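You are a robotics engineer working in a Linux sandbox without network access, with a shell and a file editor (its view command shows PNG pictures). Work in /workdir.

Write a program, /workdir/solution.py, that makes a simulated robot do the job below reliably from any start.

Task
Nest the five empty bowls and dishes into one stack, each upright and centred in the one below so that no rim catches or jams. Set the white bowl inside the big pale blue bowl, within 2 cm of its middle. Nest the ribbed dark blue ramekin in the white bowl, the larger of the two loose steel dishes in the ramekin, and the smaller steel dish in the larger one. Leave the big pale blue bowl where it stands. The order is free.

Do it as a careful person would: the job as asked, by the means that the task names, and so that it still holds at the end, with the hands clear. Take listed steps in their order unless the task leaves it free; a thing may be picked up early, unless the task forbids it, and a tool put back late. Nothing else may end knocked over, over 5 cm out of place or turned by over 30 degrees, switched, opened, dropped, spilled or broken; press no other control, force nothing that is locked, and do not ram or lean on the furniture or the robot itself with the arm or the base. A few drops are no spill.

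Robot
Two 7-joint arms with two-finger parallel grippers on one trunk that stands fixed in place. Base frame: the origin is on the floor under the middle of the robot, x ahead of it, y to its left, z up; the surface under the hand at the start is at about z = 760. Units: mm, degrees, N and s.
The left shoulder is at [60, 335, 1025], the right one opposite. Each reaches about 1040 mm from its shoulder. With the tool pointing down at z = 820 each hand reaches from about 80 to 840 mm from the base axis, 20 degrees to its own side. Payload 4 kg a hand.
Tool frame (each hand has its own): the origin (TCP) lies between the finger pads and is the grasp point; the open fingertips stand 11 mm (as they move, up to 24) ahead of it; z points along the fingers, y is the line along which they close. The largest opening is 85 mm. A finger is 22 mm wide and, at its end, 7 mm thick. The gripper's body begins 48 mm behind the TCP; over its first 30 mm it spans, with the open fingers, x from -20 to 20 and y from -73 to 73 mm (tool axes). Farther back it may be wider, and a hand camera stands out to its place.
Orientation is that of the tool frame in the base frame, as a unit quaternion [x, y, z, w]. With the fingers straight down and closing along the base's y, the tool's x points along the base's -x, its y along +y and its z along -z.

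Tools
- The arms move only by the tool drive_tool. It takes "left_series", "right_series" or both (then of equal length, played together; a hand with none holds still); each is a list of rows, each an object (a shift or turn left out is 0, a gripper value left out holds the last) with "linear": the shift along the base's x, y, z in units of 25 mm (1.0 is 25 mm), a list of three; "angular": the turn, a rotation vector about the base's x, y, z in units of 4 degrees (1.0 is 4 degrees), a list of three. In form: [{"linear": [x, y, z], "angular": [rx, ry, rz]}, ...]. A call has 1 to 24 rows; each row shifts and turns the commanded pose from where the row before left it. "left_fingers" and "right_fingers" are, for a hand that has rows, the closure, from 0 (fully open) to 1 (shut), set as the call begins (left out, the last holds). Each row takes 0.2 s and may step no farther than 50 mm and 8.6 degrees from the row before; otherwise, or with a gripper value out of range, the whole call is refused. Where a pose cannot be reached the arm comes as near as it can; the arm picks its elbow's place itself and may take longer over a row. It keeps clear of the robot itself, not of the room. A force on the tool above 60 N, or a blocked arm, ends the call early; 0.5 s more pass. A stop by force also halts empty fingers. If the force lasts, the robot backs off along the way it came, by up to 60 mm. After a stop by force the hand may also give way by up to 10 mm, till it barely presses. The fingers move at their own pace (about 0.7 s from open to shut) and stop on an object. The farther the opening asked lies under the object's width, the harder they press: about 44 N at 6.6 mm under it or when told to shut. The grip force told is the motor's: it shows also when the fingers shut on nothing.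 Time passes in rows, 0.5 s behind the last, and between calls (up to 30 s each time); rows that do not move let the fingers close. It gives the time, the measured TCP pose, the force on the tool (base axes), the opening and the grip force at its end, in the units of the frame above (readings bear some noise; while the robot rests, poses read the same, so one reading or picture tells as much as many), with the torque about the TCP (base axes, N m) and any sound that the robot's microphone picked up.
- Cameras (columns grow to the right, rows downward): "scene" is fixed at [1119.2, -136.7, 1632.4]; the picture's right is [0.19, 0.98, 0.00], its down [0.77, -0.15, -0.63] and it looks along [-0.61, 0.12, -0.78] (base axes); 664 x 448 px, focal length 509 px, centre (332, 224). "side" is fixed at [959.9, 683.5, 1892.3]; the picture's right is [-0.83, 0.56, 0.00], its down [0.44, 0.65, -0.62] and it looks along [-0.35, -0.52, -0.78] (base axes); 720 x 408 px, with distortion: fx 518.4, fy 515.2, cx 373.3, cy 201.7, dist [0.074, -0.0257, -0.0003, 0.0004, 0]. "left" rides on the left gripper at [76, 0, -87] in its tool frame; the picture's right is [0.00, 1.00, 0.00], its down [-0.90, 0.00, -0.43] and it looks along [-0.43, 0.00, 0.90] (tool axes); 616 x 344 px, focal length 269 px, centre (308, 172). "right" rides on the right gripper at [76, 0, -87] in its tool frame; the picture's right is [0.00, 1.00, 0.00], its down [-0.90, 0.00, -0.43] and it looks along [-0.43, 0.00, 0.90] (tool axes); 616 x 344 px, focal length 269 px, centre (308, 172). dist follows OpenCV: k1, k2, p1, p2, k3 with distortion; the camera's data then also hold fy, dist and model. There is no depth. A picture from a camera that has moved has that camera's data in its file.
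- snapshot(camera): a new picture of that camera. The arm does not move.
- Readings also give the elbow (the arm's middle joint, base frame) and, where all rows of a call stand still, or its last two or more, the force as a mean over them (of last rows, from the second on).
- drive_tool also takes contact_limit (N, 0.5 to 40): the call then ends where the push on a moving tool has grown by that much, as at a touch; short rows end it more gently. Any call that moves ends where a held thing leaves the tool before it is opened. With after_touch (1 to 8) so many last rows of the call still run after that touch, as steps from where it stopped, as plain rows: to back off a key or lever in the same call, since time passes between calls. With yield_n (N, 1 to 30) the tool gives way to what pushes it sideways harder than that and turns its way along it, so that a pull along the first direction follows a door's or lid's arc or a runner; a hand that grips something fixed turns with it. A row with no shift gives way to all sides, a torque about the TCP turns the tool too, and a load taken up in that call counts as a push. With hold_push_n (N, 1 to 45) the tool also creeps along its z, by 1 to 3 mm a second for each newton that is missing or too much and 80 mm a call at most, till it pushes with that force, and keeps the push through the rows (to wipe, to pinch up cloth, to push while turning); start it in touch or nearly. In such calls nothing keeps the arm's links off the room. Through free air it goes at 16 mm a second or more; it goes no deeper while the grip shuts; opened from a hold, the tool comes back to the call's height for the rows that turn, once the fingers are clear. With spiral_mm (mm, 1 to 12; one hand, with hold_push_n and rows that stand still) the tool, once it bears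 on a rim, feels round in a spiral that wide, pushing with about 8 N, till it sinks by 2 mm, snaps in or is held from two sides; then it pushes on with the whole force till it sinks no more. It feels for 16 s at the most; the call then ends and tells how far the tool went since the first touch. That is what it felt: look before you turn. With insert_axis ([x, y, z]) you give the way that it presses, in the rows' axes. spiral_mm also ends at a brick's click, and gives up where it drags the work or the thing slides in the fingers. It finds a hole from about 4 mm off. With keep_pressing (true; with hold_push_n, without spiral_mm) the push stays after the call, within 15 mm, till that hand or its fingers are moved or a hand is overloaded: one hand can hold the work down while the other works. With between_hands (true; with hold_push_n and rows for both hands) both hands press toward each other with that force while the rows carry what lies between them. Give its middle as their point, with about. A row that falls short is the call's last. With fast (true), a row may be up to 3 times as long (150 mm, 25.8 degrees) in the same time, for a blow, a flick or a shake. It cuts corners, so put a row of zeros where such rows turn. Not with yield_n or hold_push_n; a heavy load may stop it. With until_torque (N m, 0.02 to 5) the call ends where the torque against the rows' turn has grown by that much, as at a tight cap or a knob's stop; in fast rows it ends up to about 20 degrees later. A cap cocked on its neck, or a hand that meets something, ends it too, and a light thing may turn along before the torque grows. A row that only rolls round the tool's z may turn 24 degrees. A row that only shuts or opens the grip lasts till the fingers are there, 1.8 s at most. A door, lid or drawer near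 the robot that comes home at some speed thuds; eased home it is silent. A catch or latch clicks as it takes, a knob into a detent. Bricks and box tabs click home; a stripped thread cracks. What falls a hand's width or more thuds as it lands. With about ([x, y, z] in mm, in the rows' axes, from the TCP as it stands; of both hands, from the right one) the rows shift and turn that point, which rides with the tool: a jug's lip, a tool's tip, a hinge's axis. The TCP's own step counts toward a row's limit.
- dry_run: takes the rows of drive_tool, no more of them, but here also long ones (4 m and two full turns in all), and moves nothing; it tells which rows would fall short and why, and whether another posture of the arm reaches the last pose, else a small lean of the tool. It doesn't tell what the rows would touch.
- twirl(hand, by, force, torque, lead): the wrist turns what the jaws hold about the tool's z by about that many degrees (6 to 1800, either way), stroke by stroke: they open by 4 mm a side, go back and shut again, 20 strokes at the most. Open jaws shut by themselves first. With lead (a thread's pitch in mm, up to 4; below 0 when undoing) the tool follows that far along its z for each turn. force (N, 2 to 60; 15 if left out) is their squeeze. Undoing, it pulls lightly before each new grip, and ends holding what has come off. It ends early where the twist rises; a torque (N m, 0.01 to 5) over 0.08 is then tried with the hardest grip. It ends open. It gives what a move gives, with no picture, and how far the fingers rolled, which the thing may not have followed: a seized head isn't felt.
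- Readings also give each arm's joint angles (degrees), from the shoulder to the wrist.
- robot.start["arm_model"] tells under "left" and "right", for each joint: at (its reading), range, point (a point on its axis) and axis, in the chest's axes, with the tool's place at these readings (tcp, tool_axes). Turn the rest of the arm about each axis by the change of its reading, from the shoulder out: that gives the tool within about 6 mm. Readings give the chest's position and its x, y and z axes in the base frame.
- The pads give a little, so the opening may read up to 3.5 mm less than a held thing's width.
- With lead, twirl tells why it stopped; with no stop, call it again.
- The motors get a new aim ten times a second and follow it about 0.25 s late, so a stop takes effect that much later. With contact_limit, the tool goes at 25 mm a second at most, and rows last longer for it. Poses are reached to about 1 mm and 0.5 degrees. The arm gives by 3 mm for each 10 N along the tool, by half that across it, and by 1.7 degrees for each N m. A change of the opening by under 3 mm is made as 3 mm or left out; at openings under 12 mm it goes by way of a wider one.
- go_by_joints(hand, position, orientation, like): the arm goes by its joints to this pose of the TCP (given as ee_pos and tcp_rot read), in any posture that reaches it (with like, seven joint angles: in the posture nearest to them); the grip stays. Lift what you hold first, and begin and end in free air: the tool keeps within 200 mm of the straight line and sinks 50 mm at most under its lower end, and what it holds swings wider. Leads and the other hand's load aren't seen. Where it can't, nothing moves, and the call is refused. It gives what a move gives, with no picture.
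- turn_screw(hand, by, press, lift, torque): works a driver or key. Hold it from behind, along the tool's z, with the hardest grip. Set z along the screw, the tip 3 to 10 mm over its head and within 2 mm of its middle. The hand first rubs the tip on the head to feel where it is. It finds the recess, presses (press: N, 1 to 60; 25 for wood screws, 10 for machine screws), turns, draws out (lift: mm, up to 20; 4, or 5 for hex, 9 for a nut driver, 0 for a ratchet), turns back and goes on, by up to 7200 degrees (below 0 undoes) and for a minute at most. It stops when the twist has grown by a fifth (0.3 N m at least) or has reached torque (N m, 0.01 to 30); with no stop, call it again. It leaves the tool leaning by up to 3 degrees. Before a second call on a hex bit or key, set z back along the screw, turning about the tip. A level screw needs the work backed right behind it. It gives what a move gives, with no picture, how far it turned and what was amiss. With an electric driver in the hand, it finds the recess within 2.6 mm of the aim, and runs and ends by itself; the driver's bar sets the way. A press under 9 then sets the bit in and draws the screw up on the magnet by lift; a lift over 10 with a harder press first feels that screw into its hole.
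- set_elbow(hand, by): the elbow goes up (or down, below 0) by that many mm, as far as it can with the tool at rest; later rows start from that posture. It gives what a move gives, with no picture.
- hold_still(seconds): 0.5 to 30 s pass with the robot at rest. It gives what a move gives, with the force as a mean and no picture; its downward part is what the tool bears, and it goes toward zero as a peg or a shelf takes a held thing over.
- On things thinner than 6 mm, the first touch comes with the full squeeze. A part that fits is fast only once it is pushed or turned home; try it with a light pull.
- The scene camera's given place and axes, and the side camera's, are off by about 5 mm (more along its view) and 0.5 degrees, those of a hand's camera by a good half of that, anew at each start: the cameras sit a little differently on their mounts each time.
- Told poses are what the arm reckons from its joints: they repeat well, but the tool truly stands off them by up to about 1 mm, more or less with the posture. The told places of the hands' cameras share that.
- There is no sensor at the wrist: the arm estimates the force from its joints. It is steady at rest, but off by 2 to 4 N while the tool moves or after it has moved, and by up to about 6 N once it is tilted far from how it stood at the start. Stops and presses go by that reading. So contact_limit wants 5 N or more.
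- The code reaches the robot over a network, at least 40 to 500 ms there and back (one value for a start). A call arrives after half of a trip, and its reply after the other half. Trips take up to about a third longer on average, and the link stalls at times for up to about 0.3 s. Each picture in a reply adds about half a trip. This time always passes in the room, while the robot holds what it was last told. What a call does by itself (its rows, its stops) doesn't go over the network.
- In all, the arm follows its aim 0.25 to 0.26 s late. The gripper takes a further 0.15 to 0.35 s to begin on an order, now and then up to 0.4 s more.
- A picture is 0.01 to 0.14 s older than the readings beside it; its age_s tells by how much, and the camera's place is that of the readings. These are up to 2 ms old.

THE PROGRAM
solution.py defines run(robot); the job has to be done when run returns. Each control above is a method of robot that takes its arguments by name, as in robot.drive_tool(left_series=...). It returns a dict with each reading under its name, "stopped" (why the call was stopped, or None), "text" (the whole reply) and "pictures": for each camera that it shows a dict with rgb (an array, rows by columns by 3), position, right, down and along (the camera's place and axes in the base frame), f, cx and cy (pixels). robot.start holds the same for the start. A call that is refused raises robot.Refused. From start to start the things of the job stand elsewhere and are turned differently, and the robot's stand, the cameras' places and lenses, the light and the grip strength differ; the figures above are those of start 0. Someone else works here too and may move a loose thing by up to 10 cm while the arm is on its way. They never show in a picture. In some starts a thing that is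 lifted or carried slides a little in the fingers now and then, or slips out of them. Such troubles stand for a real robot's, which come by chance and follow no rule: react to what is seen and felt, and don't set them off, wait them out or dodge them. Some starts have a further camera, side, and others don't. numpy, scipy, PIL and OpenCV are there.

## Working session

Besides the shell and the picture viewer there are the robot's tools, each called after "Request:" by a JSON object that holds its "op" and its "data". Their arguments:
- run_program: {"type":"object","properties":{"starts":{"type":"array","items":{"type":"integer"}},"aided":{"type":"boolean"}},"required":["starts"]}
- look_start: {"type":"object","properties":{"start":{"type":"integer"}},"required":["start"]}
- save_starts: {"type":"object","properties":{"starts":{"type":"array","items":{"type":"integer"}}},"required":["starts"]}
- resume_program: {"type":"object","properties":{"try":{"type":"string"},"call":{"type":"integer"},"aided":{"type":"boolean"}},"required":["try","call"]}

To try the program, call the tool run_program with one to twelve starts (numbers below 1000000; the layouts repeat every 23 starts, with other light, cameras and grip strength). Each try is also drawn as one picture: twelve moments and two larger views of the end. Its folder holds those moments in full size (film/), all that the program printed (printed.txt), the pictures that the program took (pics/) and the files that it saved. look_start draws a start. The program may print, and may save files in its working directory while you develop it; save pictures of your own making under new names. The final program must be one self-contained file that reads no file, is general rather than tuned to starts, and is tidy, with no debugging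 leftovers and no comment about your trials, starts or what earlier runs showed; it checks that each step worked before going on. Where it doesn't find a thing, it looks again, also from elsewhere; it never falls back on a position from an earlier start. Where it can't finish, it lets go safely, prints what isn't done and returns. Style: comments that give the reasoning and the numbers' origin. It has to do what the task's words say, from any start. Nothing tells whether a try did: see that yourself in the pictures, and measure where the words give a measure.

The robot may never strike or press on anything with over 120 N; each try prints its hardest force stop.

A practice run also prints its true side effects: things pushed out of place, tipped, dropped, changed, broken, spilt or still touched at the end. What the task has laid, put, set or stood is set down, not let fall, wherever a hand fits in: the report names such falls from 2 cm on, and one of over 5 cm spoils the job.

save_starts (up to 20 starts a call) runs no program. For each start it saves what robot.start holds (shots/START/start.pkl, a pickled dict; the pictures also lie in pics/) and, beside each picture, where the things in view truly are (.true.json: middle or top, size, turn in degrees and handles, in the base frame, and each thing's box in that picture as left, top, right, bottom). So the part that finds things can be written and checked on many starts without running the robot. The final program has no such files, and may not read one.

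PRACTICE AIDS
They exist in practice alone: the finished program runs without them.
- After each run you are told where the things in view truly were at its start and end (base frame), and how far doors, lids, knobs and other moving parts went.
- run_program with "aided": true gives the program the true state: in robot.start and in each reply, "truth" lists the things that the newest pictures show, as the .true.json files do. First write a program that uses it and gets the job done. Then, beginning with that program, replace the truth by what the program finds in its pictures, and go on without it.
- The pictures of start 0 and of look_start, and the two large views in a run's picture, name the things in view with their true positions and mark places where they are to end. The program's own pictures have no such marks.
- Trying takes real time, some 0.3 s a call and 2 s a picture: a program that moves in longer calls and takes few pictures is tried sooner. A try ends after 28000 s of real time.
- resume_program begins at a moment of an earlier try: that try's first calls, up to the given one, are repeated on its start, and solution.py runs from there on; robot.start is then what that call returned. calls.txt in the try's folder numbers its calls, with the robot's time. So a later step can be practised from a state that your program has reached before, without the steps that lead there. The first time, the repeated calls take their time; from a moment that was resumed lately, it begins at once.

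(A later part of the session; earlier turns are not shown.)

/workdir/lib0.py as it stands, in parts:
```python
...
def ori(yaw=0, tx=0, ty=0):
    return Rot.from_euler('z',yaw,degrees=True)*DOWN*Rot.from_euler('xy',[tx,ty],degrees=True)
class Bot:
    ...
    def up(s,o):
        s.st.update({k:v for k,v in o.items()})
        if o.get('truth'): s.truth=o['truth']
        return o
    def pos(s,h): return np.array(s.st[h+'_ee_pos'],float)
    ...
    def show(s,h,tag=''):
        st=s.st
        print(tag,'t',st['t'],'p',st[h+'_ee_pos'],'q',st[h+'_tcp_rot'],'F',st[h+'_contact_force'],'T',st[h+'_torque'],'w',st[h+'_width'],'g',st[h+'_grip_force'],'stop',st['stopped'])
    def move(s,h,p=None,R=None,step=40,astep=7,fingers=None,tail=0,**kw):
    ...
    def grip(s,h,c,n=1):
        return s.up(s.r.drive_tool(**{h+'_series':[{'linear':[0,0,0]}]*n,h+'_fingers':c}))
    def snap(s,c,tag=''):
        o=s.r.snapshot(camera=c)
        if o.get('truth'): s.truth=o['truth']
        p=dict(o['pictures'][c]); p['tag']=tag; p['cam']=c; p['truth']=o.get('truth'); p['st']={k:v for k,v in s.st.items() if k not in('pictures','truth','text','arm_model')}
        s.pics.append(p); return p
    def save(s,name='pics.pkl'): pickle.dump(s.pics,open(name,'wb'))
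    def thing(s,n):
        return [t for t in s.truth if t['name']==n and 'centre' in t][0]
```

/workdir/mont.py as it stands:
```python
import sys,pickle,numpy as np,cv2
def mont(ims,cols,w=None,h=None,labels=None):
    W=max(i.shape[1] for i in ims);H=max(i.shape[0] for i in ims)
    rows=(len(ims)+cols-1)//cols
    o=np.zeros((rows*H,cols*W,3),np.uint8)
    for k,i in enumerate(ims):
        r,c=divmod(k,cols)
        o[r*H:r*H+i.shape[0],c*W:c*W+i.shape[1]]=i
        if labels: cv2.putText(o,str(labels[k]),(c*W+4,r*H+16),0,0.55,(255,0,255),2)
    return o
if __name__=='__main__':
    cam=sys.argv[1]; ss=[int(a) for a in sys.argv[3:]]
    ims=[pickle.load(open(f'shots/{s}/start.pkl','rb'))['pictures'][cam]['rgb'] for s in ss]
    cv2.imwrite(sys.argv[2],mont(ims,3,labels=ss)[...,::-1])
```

View /workdir/v/a.png

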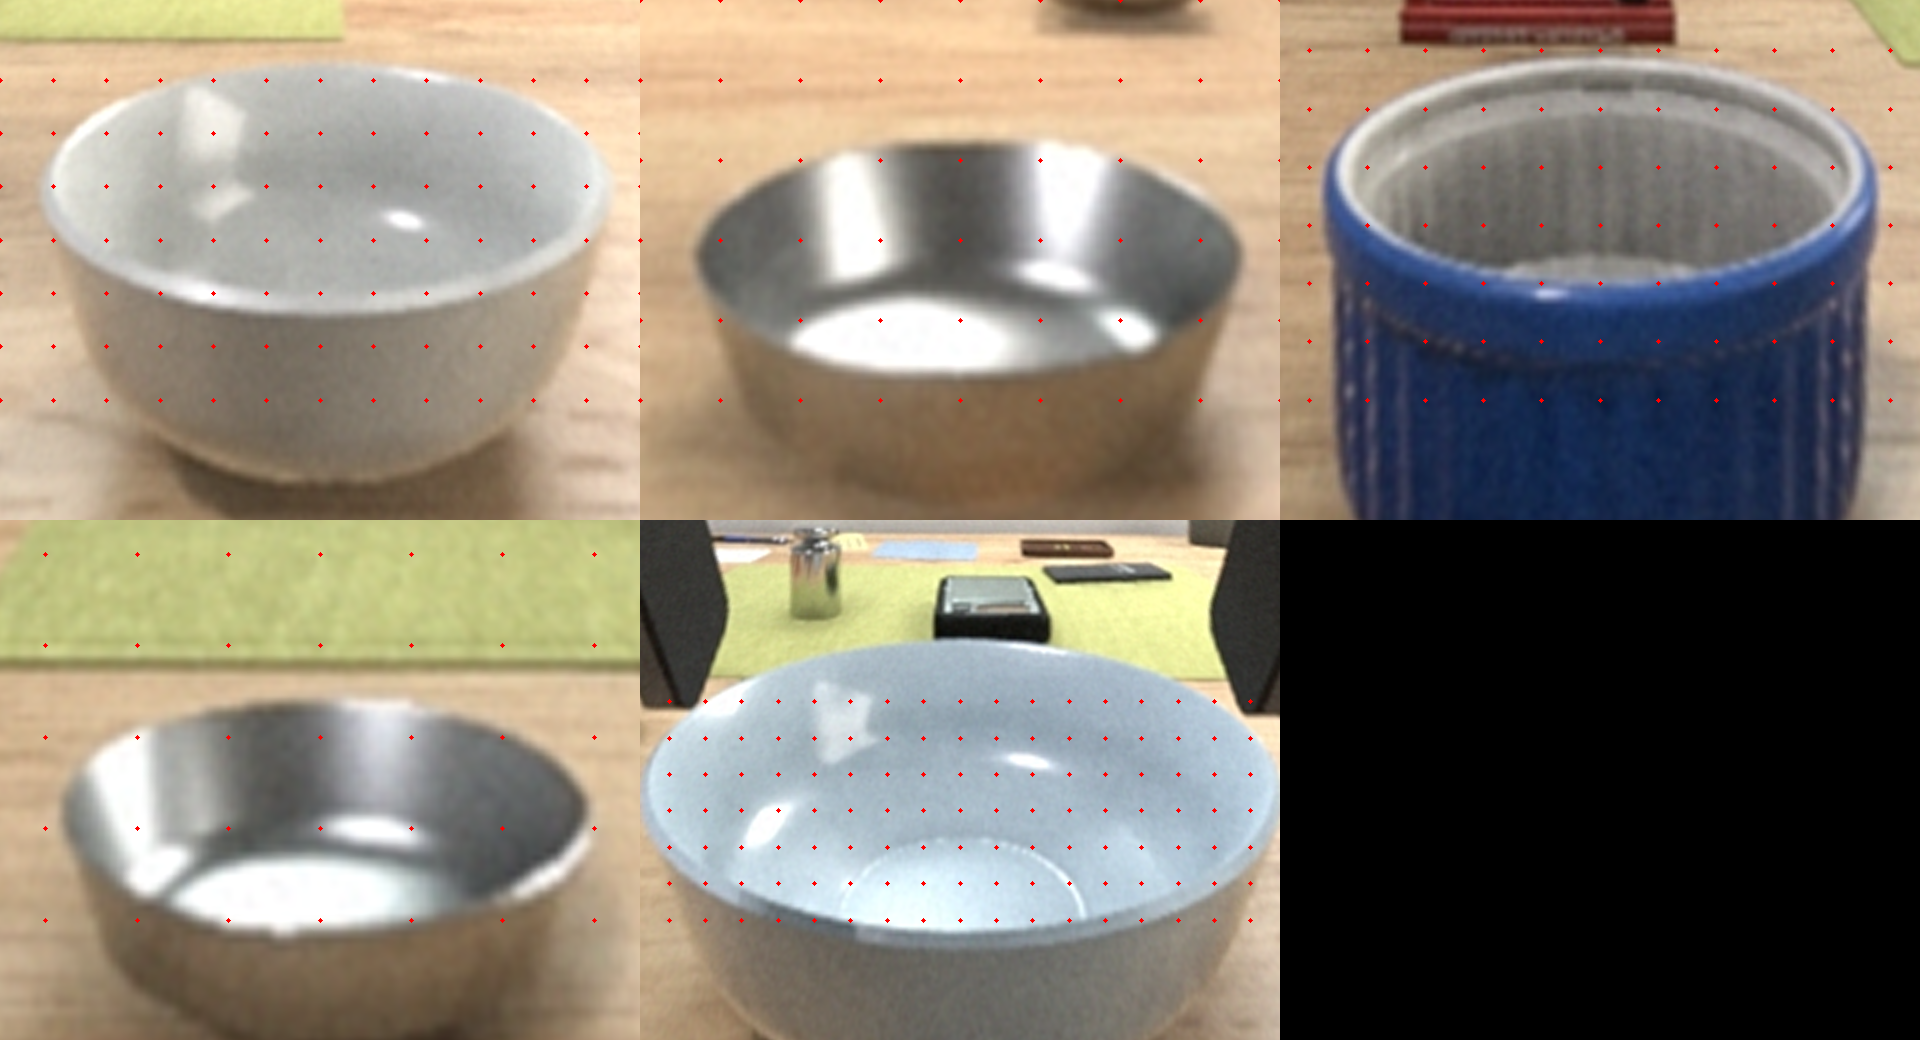

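```bash
cd /workdir; cat >> lib0.py <<'E'
def tip(w): return 11+np.sqrt(56.8**2-(37.06-(85-w)/2)**2)-43.04
def tr(b,n):
    t=[t for t in b.truth if t['name']==n and 'centre' in t]
    return (t[0]['centre'],t[0]['tilt'],t[0]['yaw'],t[0]['foot_top_z']) if t else None
E
cat > e2.py <<'E'
def run(robot):
    b=Bot(robot)
    T={n:np.array(b.thing(n)['centre']) for n in ['rice bowl','wash bowl','ramekin','weighing dish','small weighing dish']}
    for h,n,zt,w0,w1 in (('left','weighing dish',768,26,52),('right','small weighing dish',766,14,40),('right','ramekin',785,44,70),('left','rice bowl',793,58,85)):
        c=T[n]; R=ori(30 if h=='left' else -30)
        b.move(h,[c[0],c[1],880],R,fingers=1-w0/85); b.show(h,n)
        b.move(h,[c[0],c[1],zt+tip((w0+w1)/2)+8],R); 
        b.move(h,[c[0],c[1],zt+tip((w0+w1)/2)],R); b.show(h,'in')
        for w in np.arange(w0+4,w1+1,4):
            o=b.grip(h,1-w/85,3); b.show(h,'ask %d'%w)
            if b.st[h+'_grip_force']>12: break
        print(o['text'].split('\n')[-3:])
        b.snap(h,n+' grip'); print(tr(b,n))
        p=b.pos(h)
        o=b.move(h,p+[0,0,30],step=10); b.show(h,'lift')
        b.snap(h,n+' lift'); print(tr(b,n))
        o=b.up(robot.hold_still(seconds=3)); b.show(h,'still')
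        b.snap(h,n+' still'); print(tr(b,n))
        b.move(h,p+[0,0,1],step=10); b.show(h,'down')
        b.grip(h,1-w0/85,3)
        b.move(h,[c[0],c[1],880],R); b.snap(h,n+' end'); print(tr(b,n))
    b.save()
E
cat lib0.py e2.py > solution.py
cat > sp.py <<'E'
import pickle,cv2,sys,glob
from mont import mont
d=sorted(glob.glob('runs/*'))[-1] if len(sys.argv)<2 or sys.argv[1]=='-' else sys.argv[1]
P=pickle.load(open(d+'/pics.pkl','rb'))
if len(sys.argv)>2: P=[P[int(i)] for i in sys.argv[2:]]
o=mont([p['rgb'] for p in P],4 if len(P)>9 else 3,labels=[p.get('tag','') for p in P])
if o.shape[1]>1500: o=cv2.resize(o,None,fx=1500/o.shape[1],fy=1500/o.shape[1],interpolation=cv2.INTER_AREA)
cv2.imwrite('v/a.png',o[...,::-1])
E
```

```text
(no output)
```

Request:
{"op": "run_program", "data": {"starts": [0], "aided": true}}

```text
start 0: the program ran to its end; ended at 98 s after 72 calls; force stops 0; side effects: none; picture: runs/004_start0/film.png
truly, at the start (base frame, mm): rice bowl middle [545.0, 153.0, 783.0], turned -11.0 degrees; wash bowl top [573.0, -69.0, 767.0], turned 153.0 degrees; ramekin middle [593.0, -398.0, 783.0], turned -64.0 degrees; weighing dish middle [684.0, 335.0, 771.0], turned -124.0 degrees; small weighing dish middle [682.0, -241.0, 768.0], turned -134.0 degrees; wash bowl middle [573.0, -69.0, 788.0], turned 153.0 degrees; tester slider middle [794.0, -387.0, 777.0], slid to 0.0 (shut 0.0, open 20.0)
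truly, at the end (base frame, mm): rice bowl middle [530.0, 177.0, 783.0], turned -10.0 degrees; wash bowl top [573.0, -69.0, 767.0], turned 153.0 degrees; ramekin middle [581.0, -420.0, 783.0], turned -62.0 degrees; weighing dish middle [684.0, 334.0, 771.0], turned -125.0 degrees; small weighing dish middle [678.0, -247.0, 768.0], turned -134.0 degrees; tester slider middle [794.0, -387.0, 777.0], slid to 0.0 (shut 0.0, open 20.0); wash bowl middle [573.0, -69.0, 788.0], turned 153.0 degrees; battery tester middle [816.0, -420.0, 770.0], turned -90.0 degrees; battery middle [880.0, -512.0, 769.0], turned 0.0 degrees; battery middle [880.0, -537.0, 769.0], turned 0.0 degrees; battery tray middle [880.0, -550.0, 766.0], turned -90.0 degrees; battery middle [880.0, -562.0, 769.0], turned 0.0 degrees; battery middle [880.0, -587.0, 769.0], turned 0.0 degrees; case hook middle [951.0, -475.0, 790.0], turned to 0.0 degrees (shut 0.0, open 70.0); calibration weight middle [896.0, -179.0, 795.0], turned -74.0 degrees; pocket scale middle [880.0, -50.0, 773.0], turned -90.0 degrees
truly, parts that move: tester slider slides from 0 (shut) to 20 (open) mm: 0 at the start, 0 to 0 on the way, 0 at the end; left work table drawer slides from 0 (shut) to 661 (open) mm: 0 at the start, 0 to 0 on the way, 0 at the end; right work table drawer slides from 0 (shut) to 661 (open) mm: 0 at the start, 0 to 0 on the way, 0 at the end; case hook turns from 0 (shut) to 70 (open) degrees: 0 at the start, 0 to 0 on the way, 0 at the end; tare key slides from 0 (shut) to 1 (open) mm: -0 at the start, -0 to -0 on the way, -0 at the end; mode key slides from 0 (shut) to 1 (open) mm: -0 at the start, -0 to -0 on the way, -0 at the end; power key slides from 0 (shut) to 1 (open) mm: -0 at the start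, -0 to -0 on the way, -0 at the end
s: [[1.0, 0.0, 0.0001], [0.0, 1.0, 0.0], [-0.0001, 0.0, 1.0]]']
([594.0, -399.0, 783.0], 0, -63.0, [760.0, 806.0])
lift t 64.9 p [592.8, -398.1, 834.8] q [0.257, 0.966, -0.001, 0.001] F [-0.8, 0.7, -0.8] T [-0.34, -0.05, -0.13] w 69.2 g 0.0 stop None
([593.0, -398.0, 783.0], 0, -62.0, [760.0, 806.0])
still t 68.7 p [592.8, -398.2, 834.9] q [0.257, 0.966, -0.001, 0.001] F [-0.8, 0.7, -0.7] T [-0.32, -0.04, -0.12] w 69.2 g 0.1 stop None
([593.0, -398.0, 783.0], 0, -62.0, [760.0, 806.0])
down t 70.7 p [596.5, -396.2, 812.8] q [0.257, 0.966, 0.005, 0.004] F [1.3, 2.3, 9.6] T [0.12, -0.18, -0.09] w 68.4 g 3.6 stop None
([581.0, -420.0, 783.0], 0, -62.0, [760.0, 806.0])
rice bowl t 76.6 p [546.4, 154.0, 881.4] q [-0.258, 0.966, -0.001, 0.0] F [0.0, -0.3, -1.2] T [0.25, 0.04, -0.12] w 58.0 g 0.0 stop None
in t 79.2 p [544.9, 153.0, 809.4] q [-0.259, 0.966, 0.0, -0.002] F [0.6, 0.3, 0.9] T [-0.05, 0.05, 0.18] w 58.0 g 0.0 stop None
ask 62 t 80.9 p [544.9, 153.0, 809.5] q [-0.259, 0.966, 0.0, -0.002] F [0.5, 0.3, 0.8] T [-0.05, 0.05, 0.18] w 61.9 g 0.0 stop None
ask 66 t 82.3 p [544.9, 153.0, 809.6] q [-0.259, 0.966, 0.0, -0.002] F [0.6, 0.4, 0.9] T [-0.07, 0.1, 0.17] w 65.5 g 0.0 stop None
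ask 70 t 83.9 p [544.8, 153.0, 809.3] q [-0.259, 0.966, 0.0, -0.002] F [0.7, 0.0, 0.0] T [-0.01, 0.12, 0.2] w 70.5 g 0.0 stop None
ask 74 t 85.3 p [544.8, 153.0, 809.1] q [-0.259, 0.966, 0.0, -0.002] F [0.9, -0.2, -0.3] T [0.05, 0.14, 0.18] w 74.5 g 0.0 stop None
ask 78 t 86.6 p [544.7, 153.0, 808.9] q [-0.259, 0.966, 0.0, -0.002] F [0.9, -0.6, -0.3] T [0.11, 0.14, 0.2] w 78.8 g 0.0 stop None
ask 82 t 87.8 p [544.9, 152.9, 810.8] q [-0.259, 0.966, 0.0, -0.001] F [-0.6, -0.6, 2.8] T [0.18, 0.01, 0.14] w 82.8 g 0.0 stop None
["left joints allow a turn about the tool's z of: [90.0, -350.0]", 'chest position: [-0.0, 0.0, 1024.9]', 'chest axes: [[1.0, 0.0, 0.0001], [0.0, 1.0, 0.0], [-0.0001, 0.0, 1.0]]']
([544.0, 152.0, 783.0], 0, -11.0, [760.0, 806.0])
lift t 89.2 p [545.0, 153.5, 839.2] q [-0.259, 0.966, 0.0, -0.002] F [1.4, -0.4, 0.2] T [0.13, 0.2, -0.05] w 82.1 g 0.0 stop None
([544.0, 152.0, 783.0], 0, -11.0, [760.0, 806.0])
still t 93.1 p [544.9, 153.2, 839.5] q [-0.259, 0.966, 0.0, -0.002] F [1.5, -0.6, 0.2] T [0.15, 0.2, -0.04] w 82.1 g 0.1 stop None
([544.0, 152.0, 783.0], 0, -11.0, [760.0, 806.0])
down t 94.6 p [545.3, 152.4, 817.6] q [-0.259, 0.966, 0.001, 0.0] F [-3.4, 0.8, 11.3] T [0.3, -0.08, 0.1] w 83.2 g 5.5 stop None
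([530.0, 177.0, 783.0], 0, -10.0, [760.0, 806.0])
```

```bash
cd /workdir; d=$(ls -d runs/* | tail -1); cut -c1-190 $d/printed.txt; python3 sp.py
```

```text
weighing dish t 2.8 p [683.9, 335.6, 879.4] q [-0.258, 0.966, 0.001, 0.0] F [0.6, 0.5, 0.0] T [0.01, 0.03, -0.03] w 25.6 g 0.1 stop None
in t 5.0 p [683.8, 334.3, 791.1] q [-0.261, 0.965, -0.001, 0.001] F [0.4, -0.6, 0.0] T [0.19, 0.0, 0.05] w 25.6 g 0.1 stop None
ask 30 t 6.8 p [683.7, 335.0, 791.4] q [-0.262, 0.965, -0.001, 0.002] F [0.8, -0.1, -0.2] T [0.11, 0.09, 0.01] w 29.6 g 0.1 stop None
ask 34 t 8.4 p [683.7, 335.0, 791.4] q [-0.262, 0.965, -0.001, 0.002] F [0.7, -0.1, -0.2] T [0.12, 0.08, 0.01] w 33.2 g 0.1 stop None
ask 38 t 10.1 p [683.7, 335.0, 791.4] q [-0.262, 0.965, -0.001, 0.002] F [0.7, -0.1, -0.2] T [0.11, 0.08, 0.01] w 38.4 g 0.1 stop None
ask 42 t 11.8 p [683.7, 335.0, 791.2] q [-0.262, 0.965, -0.001, 0.002] F [0.7, -0.1, -0.1] T [0.12, 0.07, 0.01] w 42.8 g 0.1 stop None
ask 46 t 13.4 p [683.7, 334.9, 791.2] q [-0.262, 0.965, -0.001, 0.002] F [0.7, -0.2, 0.0] T [0.13, 0.08, 0.02] w 46.7 g 0.2 stop None
ask 50 t 14.6 p [683.7, 335.0, 791.1] q [-0.262, 0.965, -0.001, 0.002] F [0.8, -0.1, -0.4] T [0.12, 0.09, 0.01] w 50.7 g 0.1 stop None
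["left joints allow a turn about the tool's z of: [50.0, -360.0]", 'chest position: [0.1, 0.0, 1024.9]', 'chest axes: [[1.0, 0.0, 0.0], [0.0, 1.0, 0.0], [0.0, 0.0, 1.0]]']
([684.0, 334.0, 771.0], 0, -125.0, [760.0, 782.0])
lift t 16.1 p [683.8, 335.3, 822.4] q [-0.262, 0.965, -0.001, 0.002] F [0.2, -0.4, 0.1] T [0.12, 0.17, -0.19] w 50.7 g 0.1 stop None
([684.0, 335.0, 802.0], 0, -125.0, [791.0, 813.0])
still t 19.9 p [683.7, 335.4, 821.6] q [-0.262, 0.965, -0.001, 0.002] F [0.3, -0.4, 0.0] T [0.12, 0.17, -0.18] w 50.7 g 0.0 stop None
([684.0, 335.0, 802.0], 0, -125.0, [791.0, 813.0])
down t 21.3 p [683.9, 334.7, 791.9] q [-0.262, 0.965, -0.001, 0.002] F [1.2, -0.3, 0.5] T [0.12, 0.13, 0.22] w 50.7 g 0.1 stop None
([684.0, 334.0, 771.0], 0, -125.0, [760.0, 781.0])
small weighing dish t 28.3 p [682.2, -241.3, 880.5] q [0.257, 0.966, -0.001, 0.001] F [-0.4, 1.3, 0.6] T [-0.29, -0.07, -0.05] w 14.1 g 0.1 stop None
in t 31.3 p [681.9, -240.3, 789.2] q [0.257, 0.966, -0.002, -0.001] F [-1.4, 0.9, -1.0] T [-0.2, -0.18, 0.03] w 14.1 g 0.0 stop None
ask 18 t 32.9 p [681.9, -240.3, 789.0] q [0.257, 0.966, -0.002, -0.001] F [-1.5, 1.0, -1.0] T [-0.2, -0.19, 0.03] w 18.1 g 0.1 stop None
ask 22 t 34.4 p [681.9, -240.3, 789.1] q [0.257, 0.966, -0.002, -0.001] F [-1.5, 0.9, -1.1] T [-0.16, -0.21, 0.02] w 21.3 g 0.2 stop None
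ask 26 t 35.8 p [681.9, -240.3, 789.3] q [0.257, 0.966, -0.002, -0.001] F [-1.7, 0.6, -0.9] T [-0.15, -0.21, 0.02] w 26.4 g 0.0 stop None
ask 30 t 37.0 p [681.9, -240.3, 789.2] q [0.257, 0.966, -0.002, -0.001] F [-1.6, 0.7, -1.5] T [-0.15, -0.21, 0.03] w 30.8 g 0.1 stop None
ask 34 t 38.2 p [681.9, -240.3, 789.2] q [0.257, 0.966, -0.002, -0.001] F [-1.5, 0.6, -1.5] T [-0.15, -0.21, 0.03] w 34.4 g 0.0 stop None
ask 38 t 40.0 p [682.3, -240.1, 791.2] q [0.257, 0.966, -0.001, 0.001] F [-0.5, 0.5, 2.7] T [-0.14, -0.01, 0.02] w 36.5 g 0.1 stop None
["right joints allow a turn about the tool's z of: [340.0, -60.0]", 'chest position: [-0.0, 0.0, 1024.9]', 'chest axes: [[1.0, 0.0, 0.0001], [0.0, 1.0, 0.0], [-0.0001, 0.0, 1.0]]']
([682.0, -240.0, 768.0], 0, -135.0, [760.0, 777.0])
lift t 41.9 p [682.2, -240.4, 819.6] q [0.26, 0.966, -0.002, 0.0] F [-0.6, 0.8, 0.2] T [-0.28, 0.0, -0.02] w 38.8 g 0.1 stop None
([682.0, -240.0, 768.0], 0, -135.0, [760.0, 777.0])
still t 45.7 p [682.1, -240.4, 819.4] q [0.26, 0.966, -0.002, 0.0] F [-0.5, 0.8, 0.2] T [-0.29, 0.01, -0.02] w 38.8 g 0.1 stop None
([682.0, -240.0, 768.0], 0, -135.0, [760.0, 777.0])
down t 47.6 p [684.6, -237.0, 797.6] q [0.259, 0.966, 0.003, 0.005] F [0.1, 2.8, 8.4] T [0.09, -0.15, -0.14] w 40.9 g 1.9 stop None
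([678.0, -247.0, 768.0], 0, -134.0, [760.0, 777.0])
ramekin t 52.1 p [593.2, -397.6, 880.3] q [0.257, 0.966, 0.003, -0.002] F [-0.4, 1.7, -0.8] T [-0.43, 0.18, -0.11] w 44.5 g 0.0 stop None
in t 54.0 p [593.3, -398.3, 804.4] q [0.257, 0.966, -0.001, 0.0] F [-2.0, 0.3, 2.0] T [-0.24, -0.16, -0.06] w 44.5 g 0.0 stop None
ask 48 t 55.7 p [593.3, -398.4, 804.7] q [0.257, 0.966, -0.001, 0.001] F [-1.9, 0.3, 2.0] T [-0.24, -0.15, -0.07] w 48.5 g 0.1 stop None
ask 52 t 56.9 p [593.2, -398.4, 804.5] q [0.257, 0.966, -0.001, 0.0] F [-2.3, 0.6, 1.6] T [-0.28, -0.15, -0.08] w 52.1 g 0.1 stop None
ask 56 t 58.4 p [593.1, -398.4, 804.2] q [0.257, 0.966, -0.001, 0.0] F [-1.6, 0.7, 1.2] T [-0.29, -0.08, -0.05] w 55.7 g 0.1 stop None
ask 60 t 60.0 p [593.0, -398.5, 803.6] q [0.257, 0.966, -0.001, 0.0] F [-2.1, 0.2, 0.1] T [-0.25, -0.18, -0.05] w 60.4 g 0.1 stop None
ask 64 t 61.2 p [593.1, -398.5, 804.1] q [0.257, 0.966, -0.001, 0.0] F [-2.0, 0.2, 0.3] T [-0.25, -0.16, -0.06] w 64.4 g 0.0 stop None
ask 68 t 63.0 p [593.6, -398.5, 806.0] q [0.257, 0.966, -0.001, 0.001] F [-1.6, 0.9, 2.0] T [-0.31, -0.07, -0.07] w 66.3 g 0.1 stop None
["right joints allow a turn about the tool's z of: [360.0, -60.0]", 'chest position: [-0.0, 0.0, 1024.9]', 'chest axes: [[1.0, 0.0, 0.0001], [0.0, 1.0, 0.0], [-0.0001, 0.0, 1.0]]']
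([594.0, -399.0, 783.0], 0, -63.0, [760.0, 806.0])
lift t 64.9 p [592.8, -398.1, 834.8] q [0.257, 0.966, -0.001, 0.001] F [-0.8, 0.7, -0.8] T [-0.34, -0.05, -0.13] w 69.2 g 0.0 stop None
([593.0, -398.0, 783.0], 0, -62.0, [760.0, 806.0])
still t 68.7 p [592.8, -398.2, 834.9] q [0.257, 0.966, -0.001, 0.001] F [-0.8, 0.7, -0.7] T [-0.32, -0.04, -0.12] w 69.2 g 0.1 stop None
([593.0, -398.0, 783.0], 0, -62.0, [760.0, 806.0])
down t 70.7 p [596.5, -396.2, 812.8] q [0.257, 0.966, 0.005, 0.004] F [1.3, 2.3, 9.6] T [0.12, -0.18, -0.09] w 68.4 g 3.6 stop None
([581.0, -420.0, 783.0], 0, -62.0, [760.0, 806.0])
rice bowl t 76.6 p [546.4, 154.0, 881.4] q [-0.258, 0.966, -0.001, 0.0] F [0.0, -0.3, -1.2] T [0.25, 0.04, -0.12] w 58.0 g 0.0 stop None
in t 79.2 p [544.9, 153.0, 809.4] q [-0.259, 0.966, 0.0, -0.002] F [0.6, 0.3, 0.9] T [-0.05, 0.05, 0.18] w 58.0 g 0.0 stop None
ask 62 t 80.9 p [544.9, 153.0, 809.5] q [-0.259, 0.966, 0.0, -0.002] F [0.5, 0.3, 0.8] T [-0.05, 0.05, 0.18] w 61.9 g 0.0 stop None
ask 66 t 82.3 p [544.9, 153.0, 809.6] q [-0.259, 0.966, 0.0, -0.002] F [0.6, 0.4, 0.9] T [-0.07, 0.1, 0.17] w 65.5 g 0.0 stop None
ask 70 t 83.9 p [544.8, 153.0, 809.3] q [-0.259, 0.966, 0.0, -0.002] F [0.7, 0.0, 0.0] T [-0.01, 0.12, 0.2] w 70.5 g 0.0 stop None
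ask 74 t 85.3 p [544.8, 153.0, 809.1] q [-0.259, 0.966, 0.0, -0.002] F [0.9, -0.2, -0.3] T [0.05, 0.14, 0.18] w 74.5 g 0.0 stop None
ask 78 t 86.6 p [544.7, 153.0, 808.9] q [-0.259, 0.966, 0.0, -0.002] F [0.9, -0.6, -0.3] T [0.11, 0.14, 0.2] w 78.8 g 0.0 stop None
ask 82 t 87.8 p [544.9, 152.9, 810.8] q [-0.259, 0.966, 0.0, -0.001] F [-0.6, -0.6, 2.8] T [0.18, 0.01, 0.14] w 82.8 g 0.0 stop None
["left joints allow a turn about the tool's z of: [90.0, -350.0]", 'chest position: [-0.0, 0.0, 1024.9]', 'chest axes: [[1.0, 0.0, 0.0001], [0.0, 1.0, 0.0], [-0.0001, 0.0, 1.0]]']
([544.0, 152.0, 783.0], 0, -11.0, [760.0, 806.0])
lift t 89.2 p [545.0, 153.5, 839.2] q [-0.259, 0.966, 0.0, -0.002] F [1.4, -0.4, 0.2] T [0.13, 0.2, -0.05] w 82.1 g 0.0 stop None
([544.0, 152.0, 783.0], 0, -11.0, [760.0, 806.0])
still t 93.1 p [544.9, 153.2, 839.5] q [-0.259, 0.966, 0.0, -0.002] F [1.5, -0.6, 0.2] T [0.15, 0.2, -0.04] w 82.1 g 0.1 stop None
([544.0, 152.0, 783.0], 0, -11.0, [760.0, 806.0])
down t 94.6 p [545.3, 152.4, 817.6] q [-0.259, 0.966, 0.001, 0.0] F [-3.4, 0.8, 11.3] T [0.3, -0.08, 0.1] w 83.2 g 5.5 stop None
([530.0, 177.0, 783.0], 0, -10.0, [760.0, 806.0])
```

View /workdir/v/a.png

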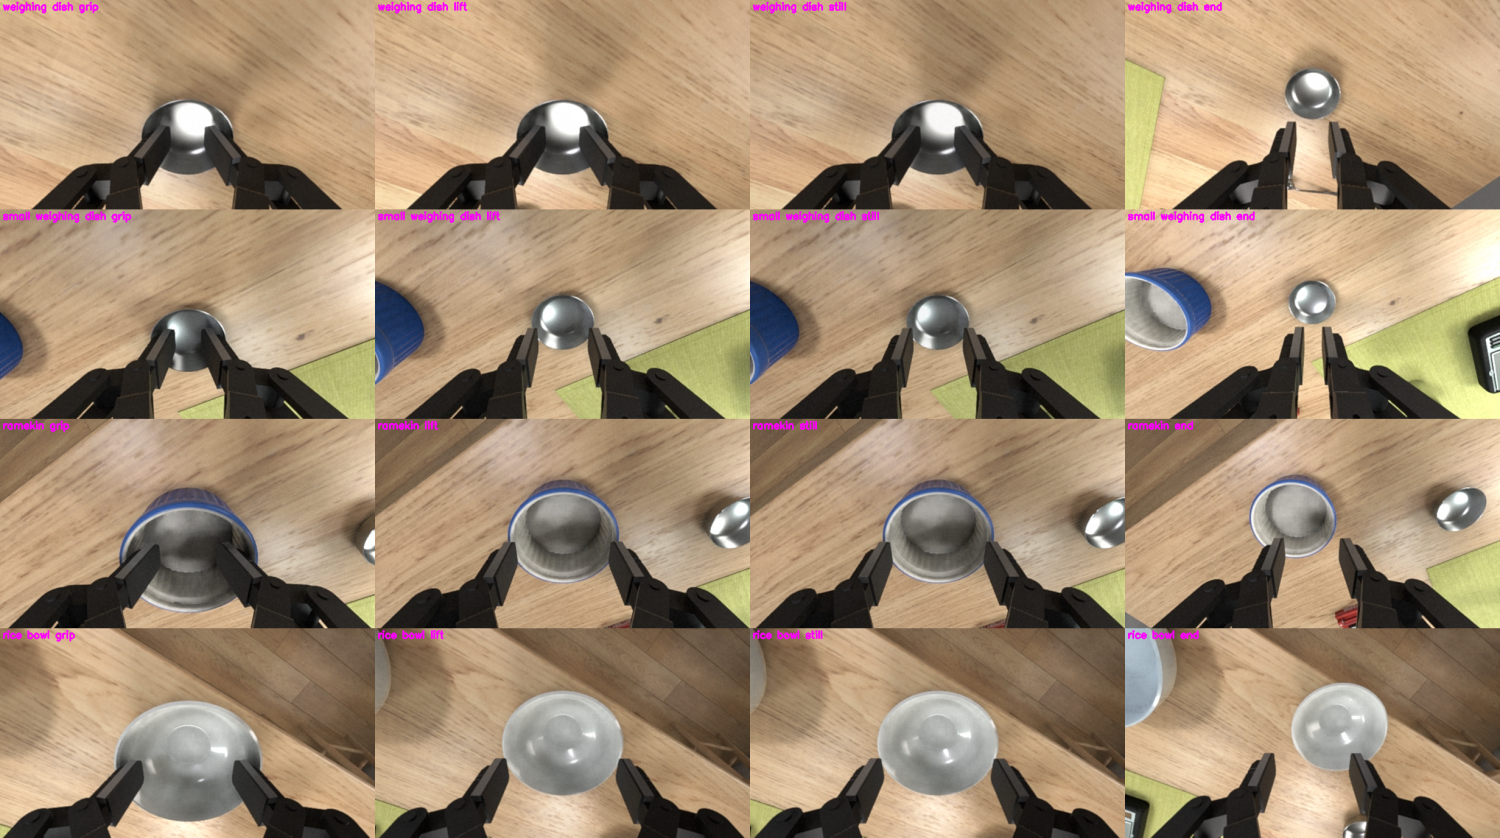

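```bash
cd /workdir; cat >> lib0.py <<'E'
_LOG=open('log.txt','w')
def print(*a,**k):
    _LOG.write(' '.join(str(x) for x in a)+'\n'); _LOG.flush()
E
cat > e3.py <<'E'
def run(robot):
    b=Bot(robot)
    for h,n,zs,w0,ws in (('left','weighing dish',(764,767,770,773),24,(40,44,48,52,58)),('right','small weighing dish',(763,766,769),12,(28,32,36,42))):
        R=ori(30 if h=='left' else -30)
        b.snap('scene'); c=b.thing(n)['centre']
        b.move(h,[c[0],c[1],880],R,fingers=1-w0/85)
        b.move(h,[c[0],c[1],815],R)
        for zt in zs:
            for w in ws:
                c=b.thing(n)['centre']
                b.move(h,[c[0],c[1],815],R)
                b.move(h,[c[0],c[1],zt+tip(w-6)],R,step=10)
                b.grip(h,1-w/85,3); w1=b.st[h+'_width']; p=b.pos(h); F=b.st[h+'_contact_force']
                b.move(h,p+[0,0,20],R,step=10); p2=b.pos(h)
                rows=[{'linear':v} for v in ([1.5,0,0],[-1.5,0,0],[0,1.5,0],[0,-1.5,0])] if False else None
                b.snap(h,f'{zt} {w}'); t=tr(b,n)
                held=t[3][0]>765
                print(n,zt,w,'w',w1,b.st[h+'_width'],'dz',round(p[2]-zt-tip(w-6),1),'F',F,'held',held,'lag',round(p2[2]-p[2]-(t[3][0]-760),1),'tilt',t[1],'off',np.round(t[0][:2]-p2[:2],1))
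                if held: b.move(h,p+[0,0,1],R,step=10)
                b.grip(h,1-w0/85,3)
                b.move(h,[c[0],c[1],815],R); b.snap(h); b.pics.pop()
    b.save()
E
cat lib0.py e3.py > solution.py
```

```text
(no output)
```

Request:
{"op": "run_program", "data": {"starts": [1], "aided": true}}

```text
start 1: the program ran to its end; ended at 328 s after 281 calls; force stops 0; side effects: none; picture: runs/005_start1/film.png
truly, at the start (base frame, mm): rice bowl middle [664.0, 110.0, 783.0], turned -166.0 degrees; wash bowl top [623.0, -52.0, 767.0], turned 84.0 degrees; ramekin middle [630.0, -434.0, 783.0], turned -22.0 degrees; weighing dish middle [643.0, 433.0, 771.0], turned 20.0 degrees; small weighing dish middle [720.0, -212.0, 768.0], turned -170.0 degrees; wash bowl middle [623.0, -52.0, 788.0], turned 84.0 degrees
truly, at the end (base frame, mm): rice bowl middle [664.0, 110.0, 783.0], turned -166.0 degrees; wash bowl top [623.0, -52.0, 767.0], turned 84.0 degrees; ramekin middle [630.0, -434.0, 783.0], turned -22.0 degrees; weighing dish middle [646.0, 417.0, 771.0], turned 15.0 degrees; small weighing dish middle [724.0, -213.0, 768.0], turned -165.0 degrees; calibration weight middle [896.0, -179.0, 795.0], turned -74.0 degrees; tester slider middle [794.0, -387.0, 777.0], slid to 0.0 (shut 0.0, open 20.0); wash bowl middle [623.0, -52.0, 788.0], turned 84.0 degrees; teaspoon middle [850.0, 420.0, 767.0], turned -82.0 degrees; pocket scale middle [880.0, -50.0, 773.0], turned -90.0 degrees; battery tester middle [816.0, -420.0, 770.0], turned -90.0 degrees; woven mat middle [930.0, -70.0, 761.0], its own corners [[765.0, 160.0, 761.0], [765.0, -300.0, 761.0], [1095.0, -300.0, 761.0], [1095.0, 160.0, 761.0]], 100% lying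 open; beaker middle [820.0, 615.0, 795.0], turned -90.0 degrees; lentil jar middle [950.0, 340.0, 803.0], turned -82.0 degrees; lid middle [950.0, 340.0, 842.0], turned -82.0 degrees; battery middle [880.0, -512.0, 769.0], turned 0.0 degrees
truly, parts that move: left work table drawer slides from 0 (shut) to 661 (open) mm: 0 at the start, 0 to 0 on the way, 0 at the end; tester slider slides from 0 (shut) to 20 (open) mm: 0 at the start, 0 to 0 on the way, 0 at the end; right work table drawer slides from 0 (shut) to 661 (open) mm: 0 at the start, 0 to 0 on the way, 0 at the end; tare key slides from 0 (shut) to 1 (open) mm: -0 at the start, -0 to -0 on the way, -0 at the end; mode key slides from 0 (shut) to 1 (open) mm: -0 at the start, -0 to -0 on the way, -0 at the end
```

```bash
cd /workdir; d=$(ls -d runs/* | tail -1); cut -c1-190 $d/log.txt
```

```text
weighing dish 764 40 w 40.8 40.8 dz 0.5 F [2.5, -0.7, 1.0] held True lag 0.0 tilt 0 off [ 0.  -1.6]
weighing dish 764 44 w 42.0 44.1 dz -1.2 F [0.3, -0.8, 0.1] held False lag 20.7 tilt 0 off [ 1.9 -1. ]
weighing dish 764 48 w 47.1 47.1 dz 0.3 F [0.8, -0.2, -0.3] held True lag -0.1 tilt 0 off [-0.3 -1.1]
weighing dish 764 52 w 50.7 50.7 dz 0.2 F [0.6, -0.7, -0.5] held True lag 0.3 tilt 0 off [ 0.  -1.1]
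weighing dish 764 58 w 57.9 56.1 dz 3.4 F [0.9, 0.3, 2.2] held False lag 16.4 tilt 0 off [ 0.2 -0.3]
weighing dish 767 40 w 40.5 40.5 dz 0.6 F [1.1, -0.5, 3.1] held False lag 19.0 tilt 0 off [-2.6  5.1]
weighing dish 767 44 w 44.7 44.4 dz 0.8 F [0.0, -0.4, 2.9] held False lag 19.1 tilt 0 off [-2.1  0.2]
weighing dish 767 48 w 46.5 45.6 dz 1.2 F [1.2, -0.3, 1.9] held False lag 19.4 tilt 0 off [ 1.9 -5.9]
weighing dish 767 52 w 50.7 50.7 dz 0.3 F [1.1, -0.6, 3.6] held False lag 19.3 tilt 0 off [ 4.  -0.1]
weighing dish 767 58 w 57.6 58.8 dz 1.2 F [0.8, 0.0, 1.6] held False lag 18.7 tilt 0 off [ 3.  -7.3]
weighing dish 770 40 w 39.9 39.9 dz 0.2 F [0.2, -0.4, 1.3] held False lag 19.6 tilt 0 off [ 0.1 -1.6]
weighing dish 770 44 w 44.1 44.1 dz 0.4 F [0.9, -1.0, 2.0] held False lag 20.7 tilt 0 off [0.2 0.5]
weighing dish 770 48 w 48.9 48.0 dz 0.2 F [2.8, -0.8, 1.0] held False lag 19.2 tilt 0 off [ 0.2 -0.3]
weighing dish 770 52 w 52.8 52.5 dz 2.9 F [0.6, 0.2, 4.0] held True lag 0.9 tilt 1 off [-0.5 -0.8]
weighing dish 770 58 w 57.6 59.1 dz 1.8 F [1.1, -0.4, 2.6] held False lag 18.4 tilt 0 off [-0.3 -0.9]
weighing dish 773 40 w 39.9 39.6 dz -0.4 F [0.8, -0.3, -0.1] held True lag 0.3 tilt 0 off [ 0.7 -0.8]
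weighing dish 773 44 w 43.5 43.5 dz 1.1 F [1.9, -1.1, 1.7] held True lag 0.0 tilt 1 off [ 0.  -1.1]
weighing dish 773 48 w 48.9 48.9 dz 0.3 F [0.0, 0.2, 1.4] held True lag -0.4 tilt 0 off [-0.8 -1.3]
weighing dish 773 52 w 53.1 52.5 dz 0.2 F [1.2, -1.2, 1.1] held True lag 0.9 tilt 0 off [ 0.1 -0.4]
weighing dish 773 58 w 58.8 59.1 dz -0.2 F [0.9, -0.9, -0.7] held True lag 0.8 tilt 0 off [-0.3 -0.7]
small weighing dish 763 28 w 27.9 27.6 dz 0.6 F [-0.3, -0.7, 3.7] held True lag 1.1 tilt 0 off [ 0.2 -1.1]
small weighing dish 763 32 w 32.4 32.4 dz 0.7 F [-0.4, -1.7, 3.2] held True lag -0.3 tilt 0 off [ 0.5 -0.3]
small weighing dish 763 36 w 33.9 34.5 dz -0.3 F [-1.2, -0.4, 2.3] held False lag 20.3 tilt 0 off [-0.6  0. ]
small weighing dish 763 42 w 40.8 40.8 dz 0.2 F [0.7, -2.3, 1.0] held True lag -0.1 tilt 0 off [-0.1 -0.7]
small weighing dish 766 28 w 27.9 27.9 dz 0.9 F [1.0, -1.4, 2.4] held True lag 1.5 tilt 1 off [ 0.2 -0.6]
small weighing dish 766 32 w 32.1 32.1 dz 2.0 F [-0.4, -2.1, 3.5] held True lag -0.1 tilt 0 off [ 0.6 -0.4]
small weighing dish 766 36 w 33.6 36.9 dz 3.5 F [1.5, -0.4, 5.2] held True lag 1.1 tilt 1 off [0.1 0.2]
small weighing dish 766 42 w 40.5 39.9 dz 3.0 F [-0.1, -0.3, 3.9] held False lag 16.5 tilt 1 off [-1.7 -2.4]
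small weighing dish 769 28 w 27.6 27.3 dz -0.1 F [-0.2, -0.8, 1.7] held True lag -0.5 tilt 0 off [ 1.  -0.3]
small weighing dish 769 32 w 32.4 32.1 dz 1.8 F [-0.1, -1.8, 2.4] held True lag -0.6 tilt 0 off [-0.1 -0.3]
small weighing dish 769 36 w 36.3 36.3 dz 1.5 F [-0.6, -1.6, 2.9] held True lag 1.0 tilt 1 off [ 0.1 -0.4]
small weighing dish 769 42 w 43.2 42.9 dz 1.2 F [1.0, -2.1, 2.8] held True lag 0.6 tilt 0 off [-0.3 -0.4]
```

```bash
cd /workdir; python3 - <<'E'
import pickle,cv2,glob
from mont import mont
d=sorted(glob.glob('runs/*'))[-1]
P=[p for p in pickle.load(open(d+'/pics.pkl','rb')) if p['cam']!='scene']
o=mont([p['rgb'][130:330,158:458] for p in P[:20]],5,labels=[p['tag'] for p in P])
cv2.imwrite('v/a.png',o[...,::-1])
E
```

```text
(no output)
```

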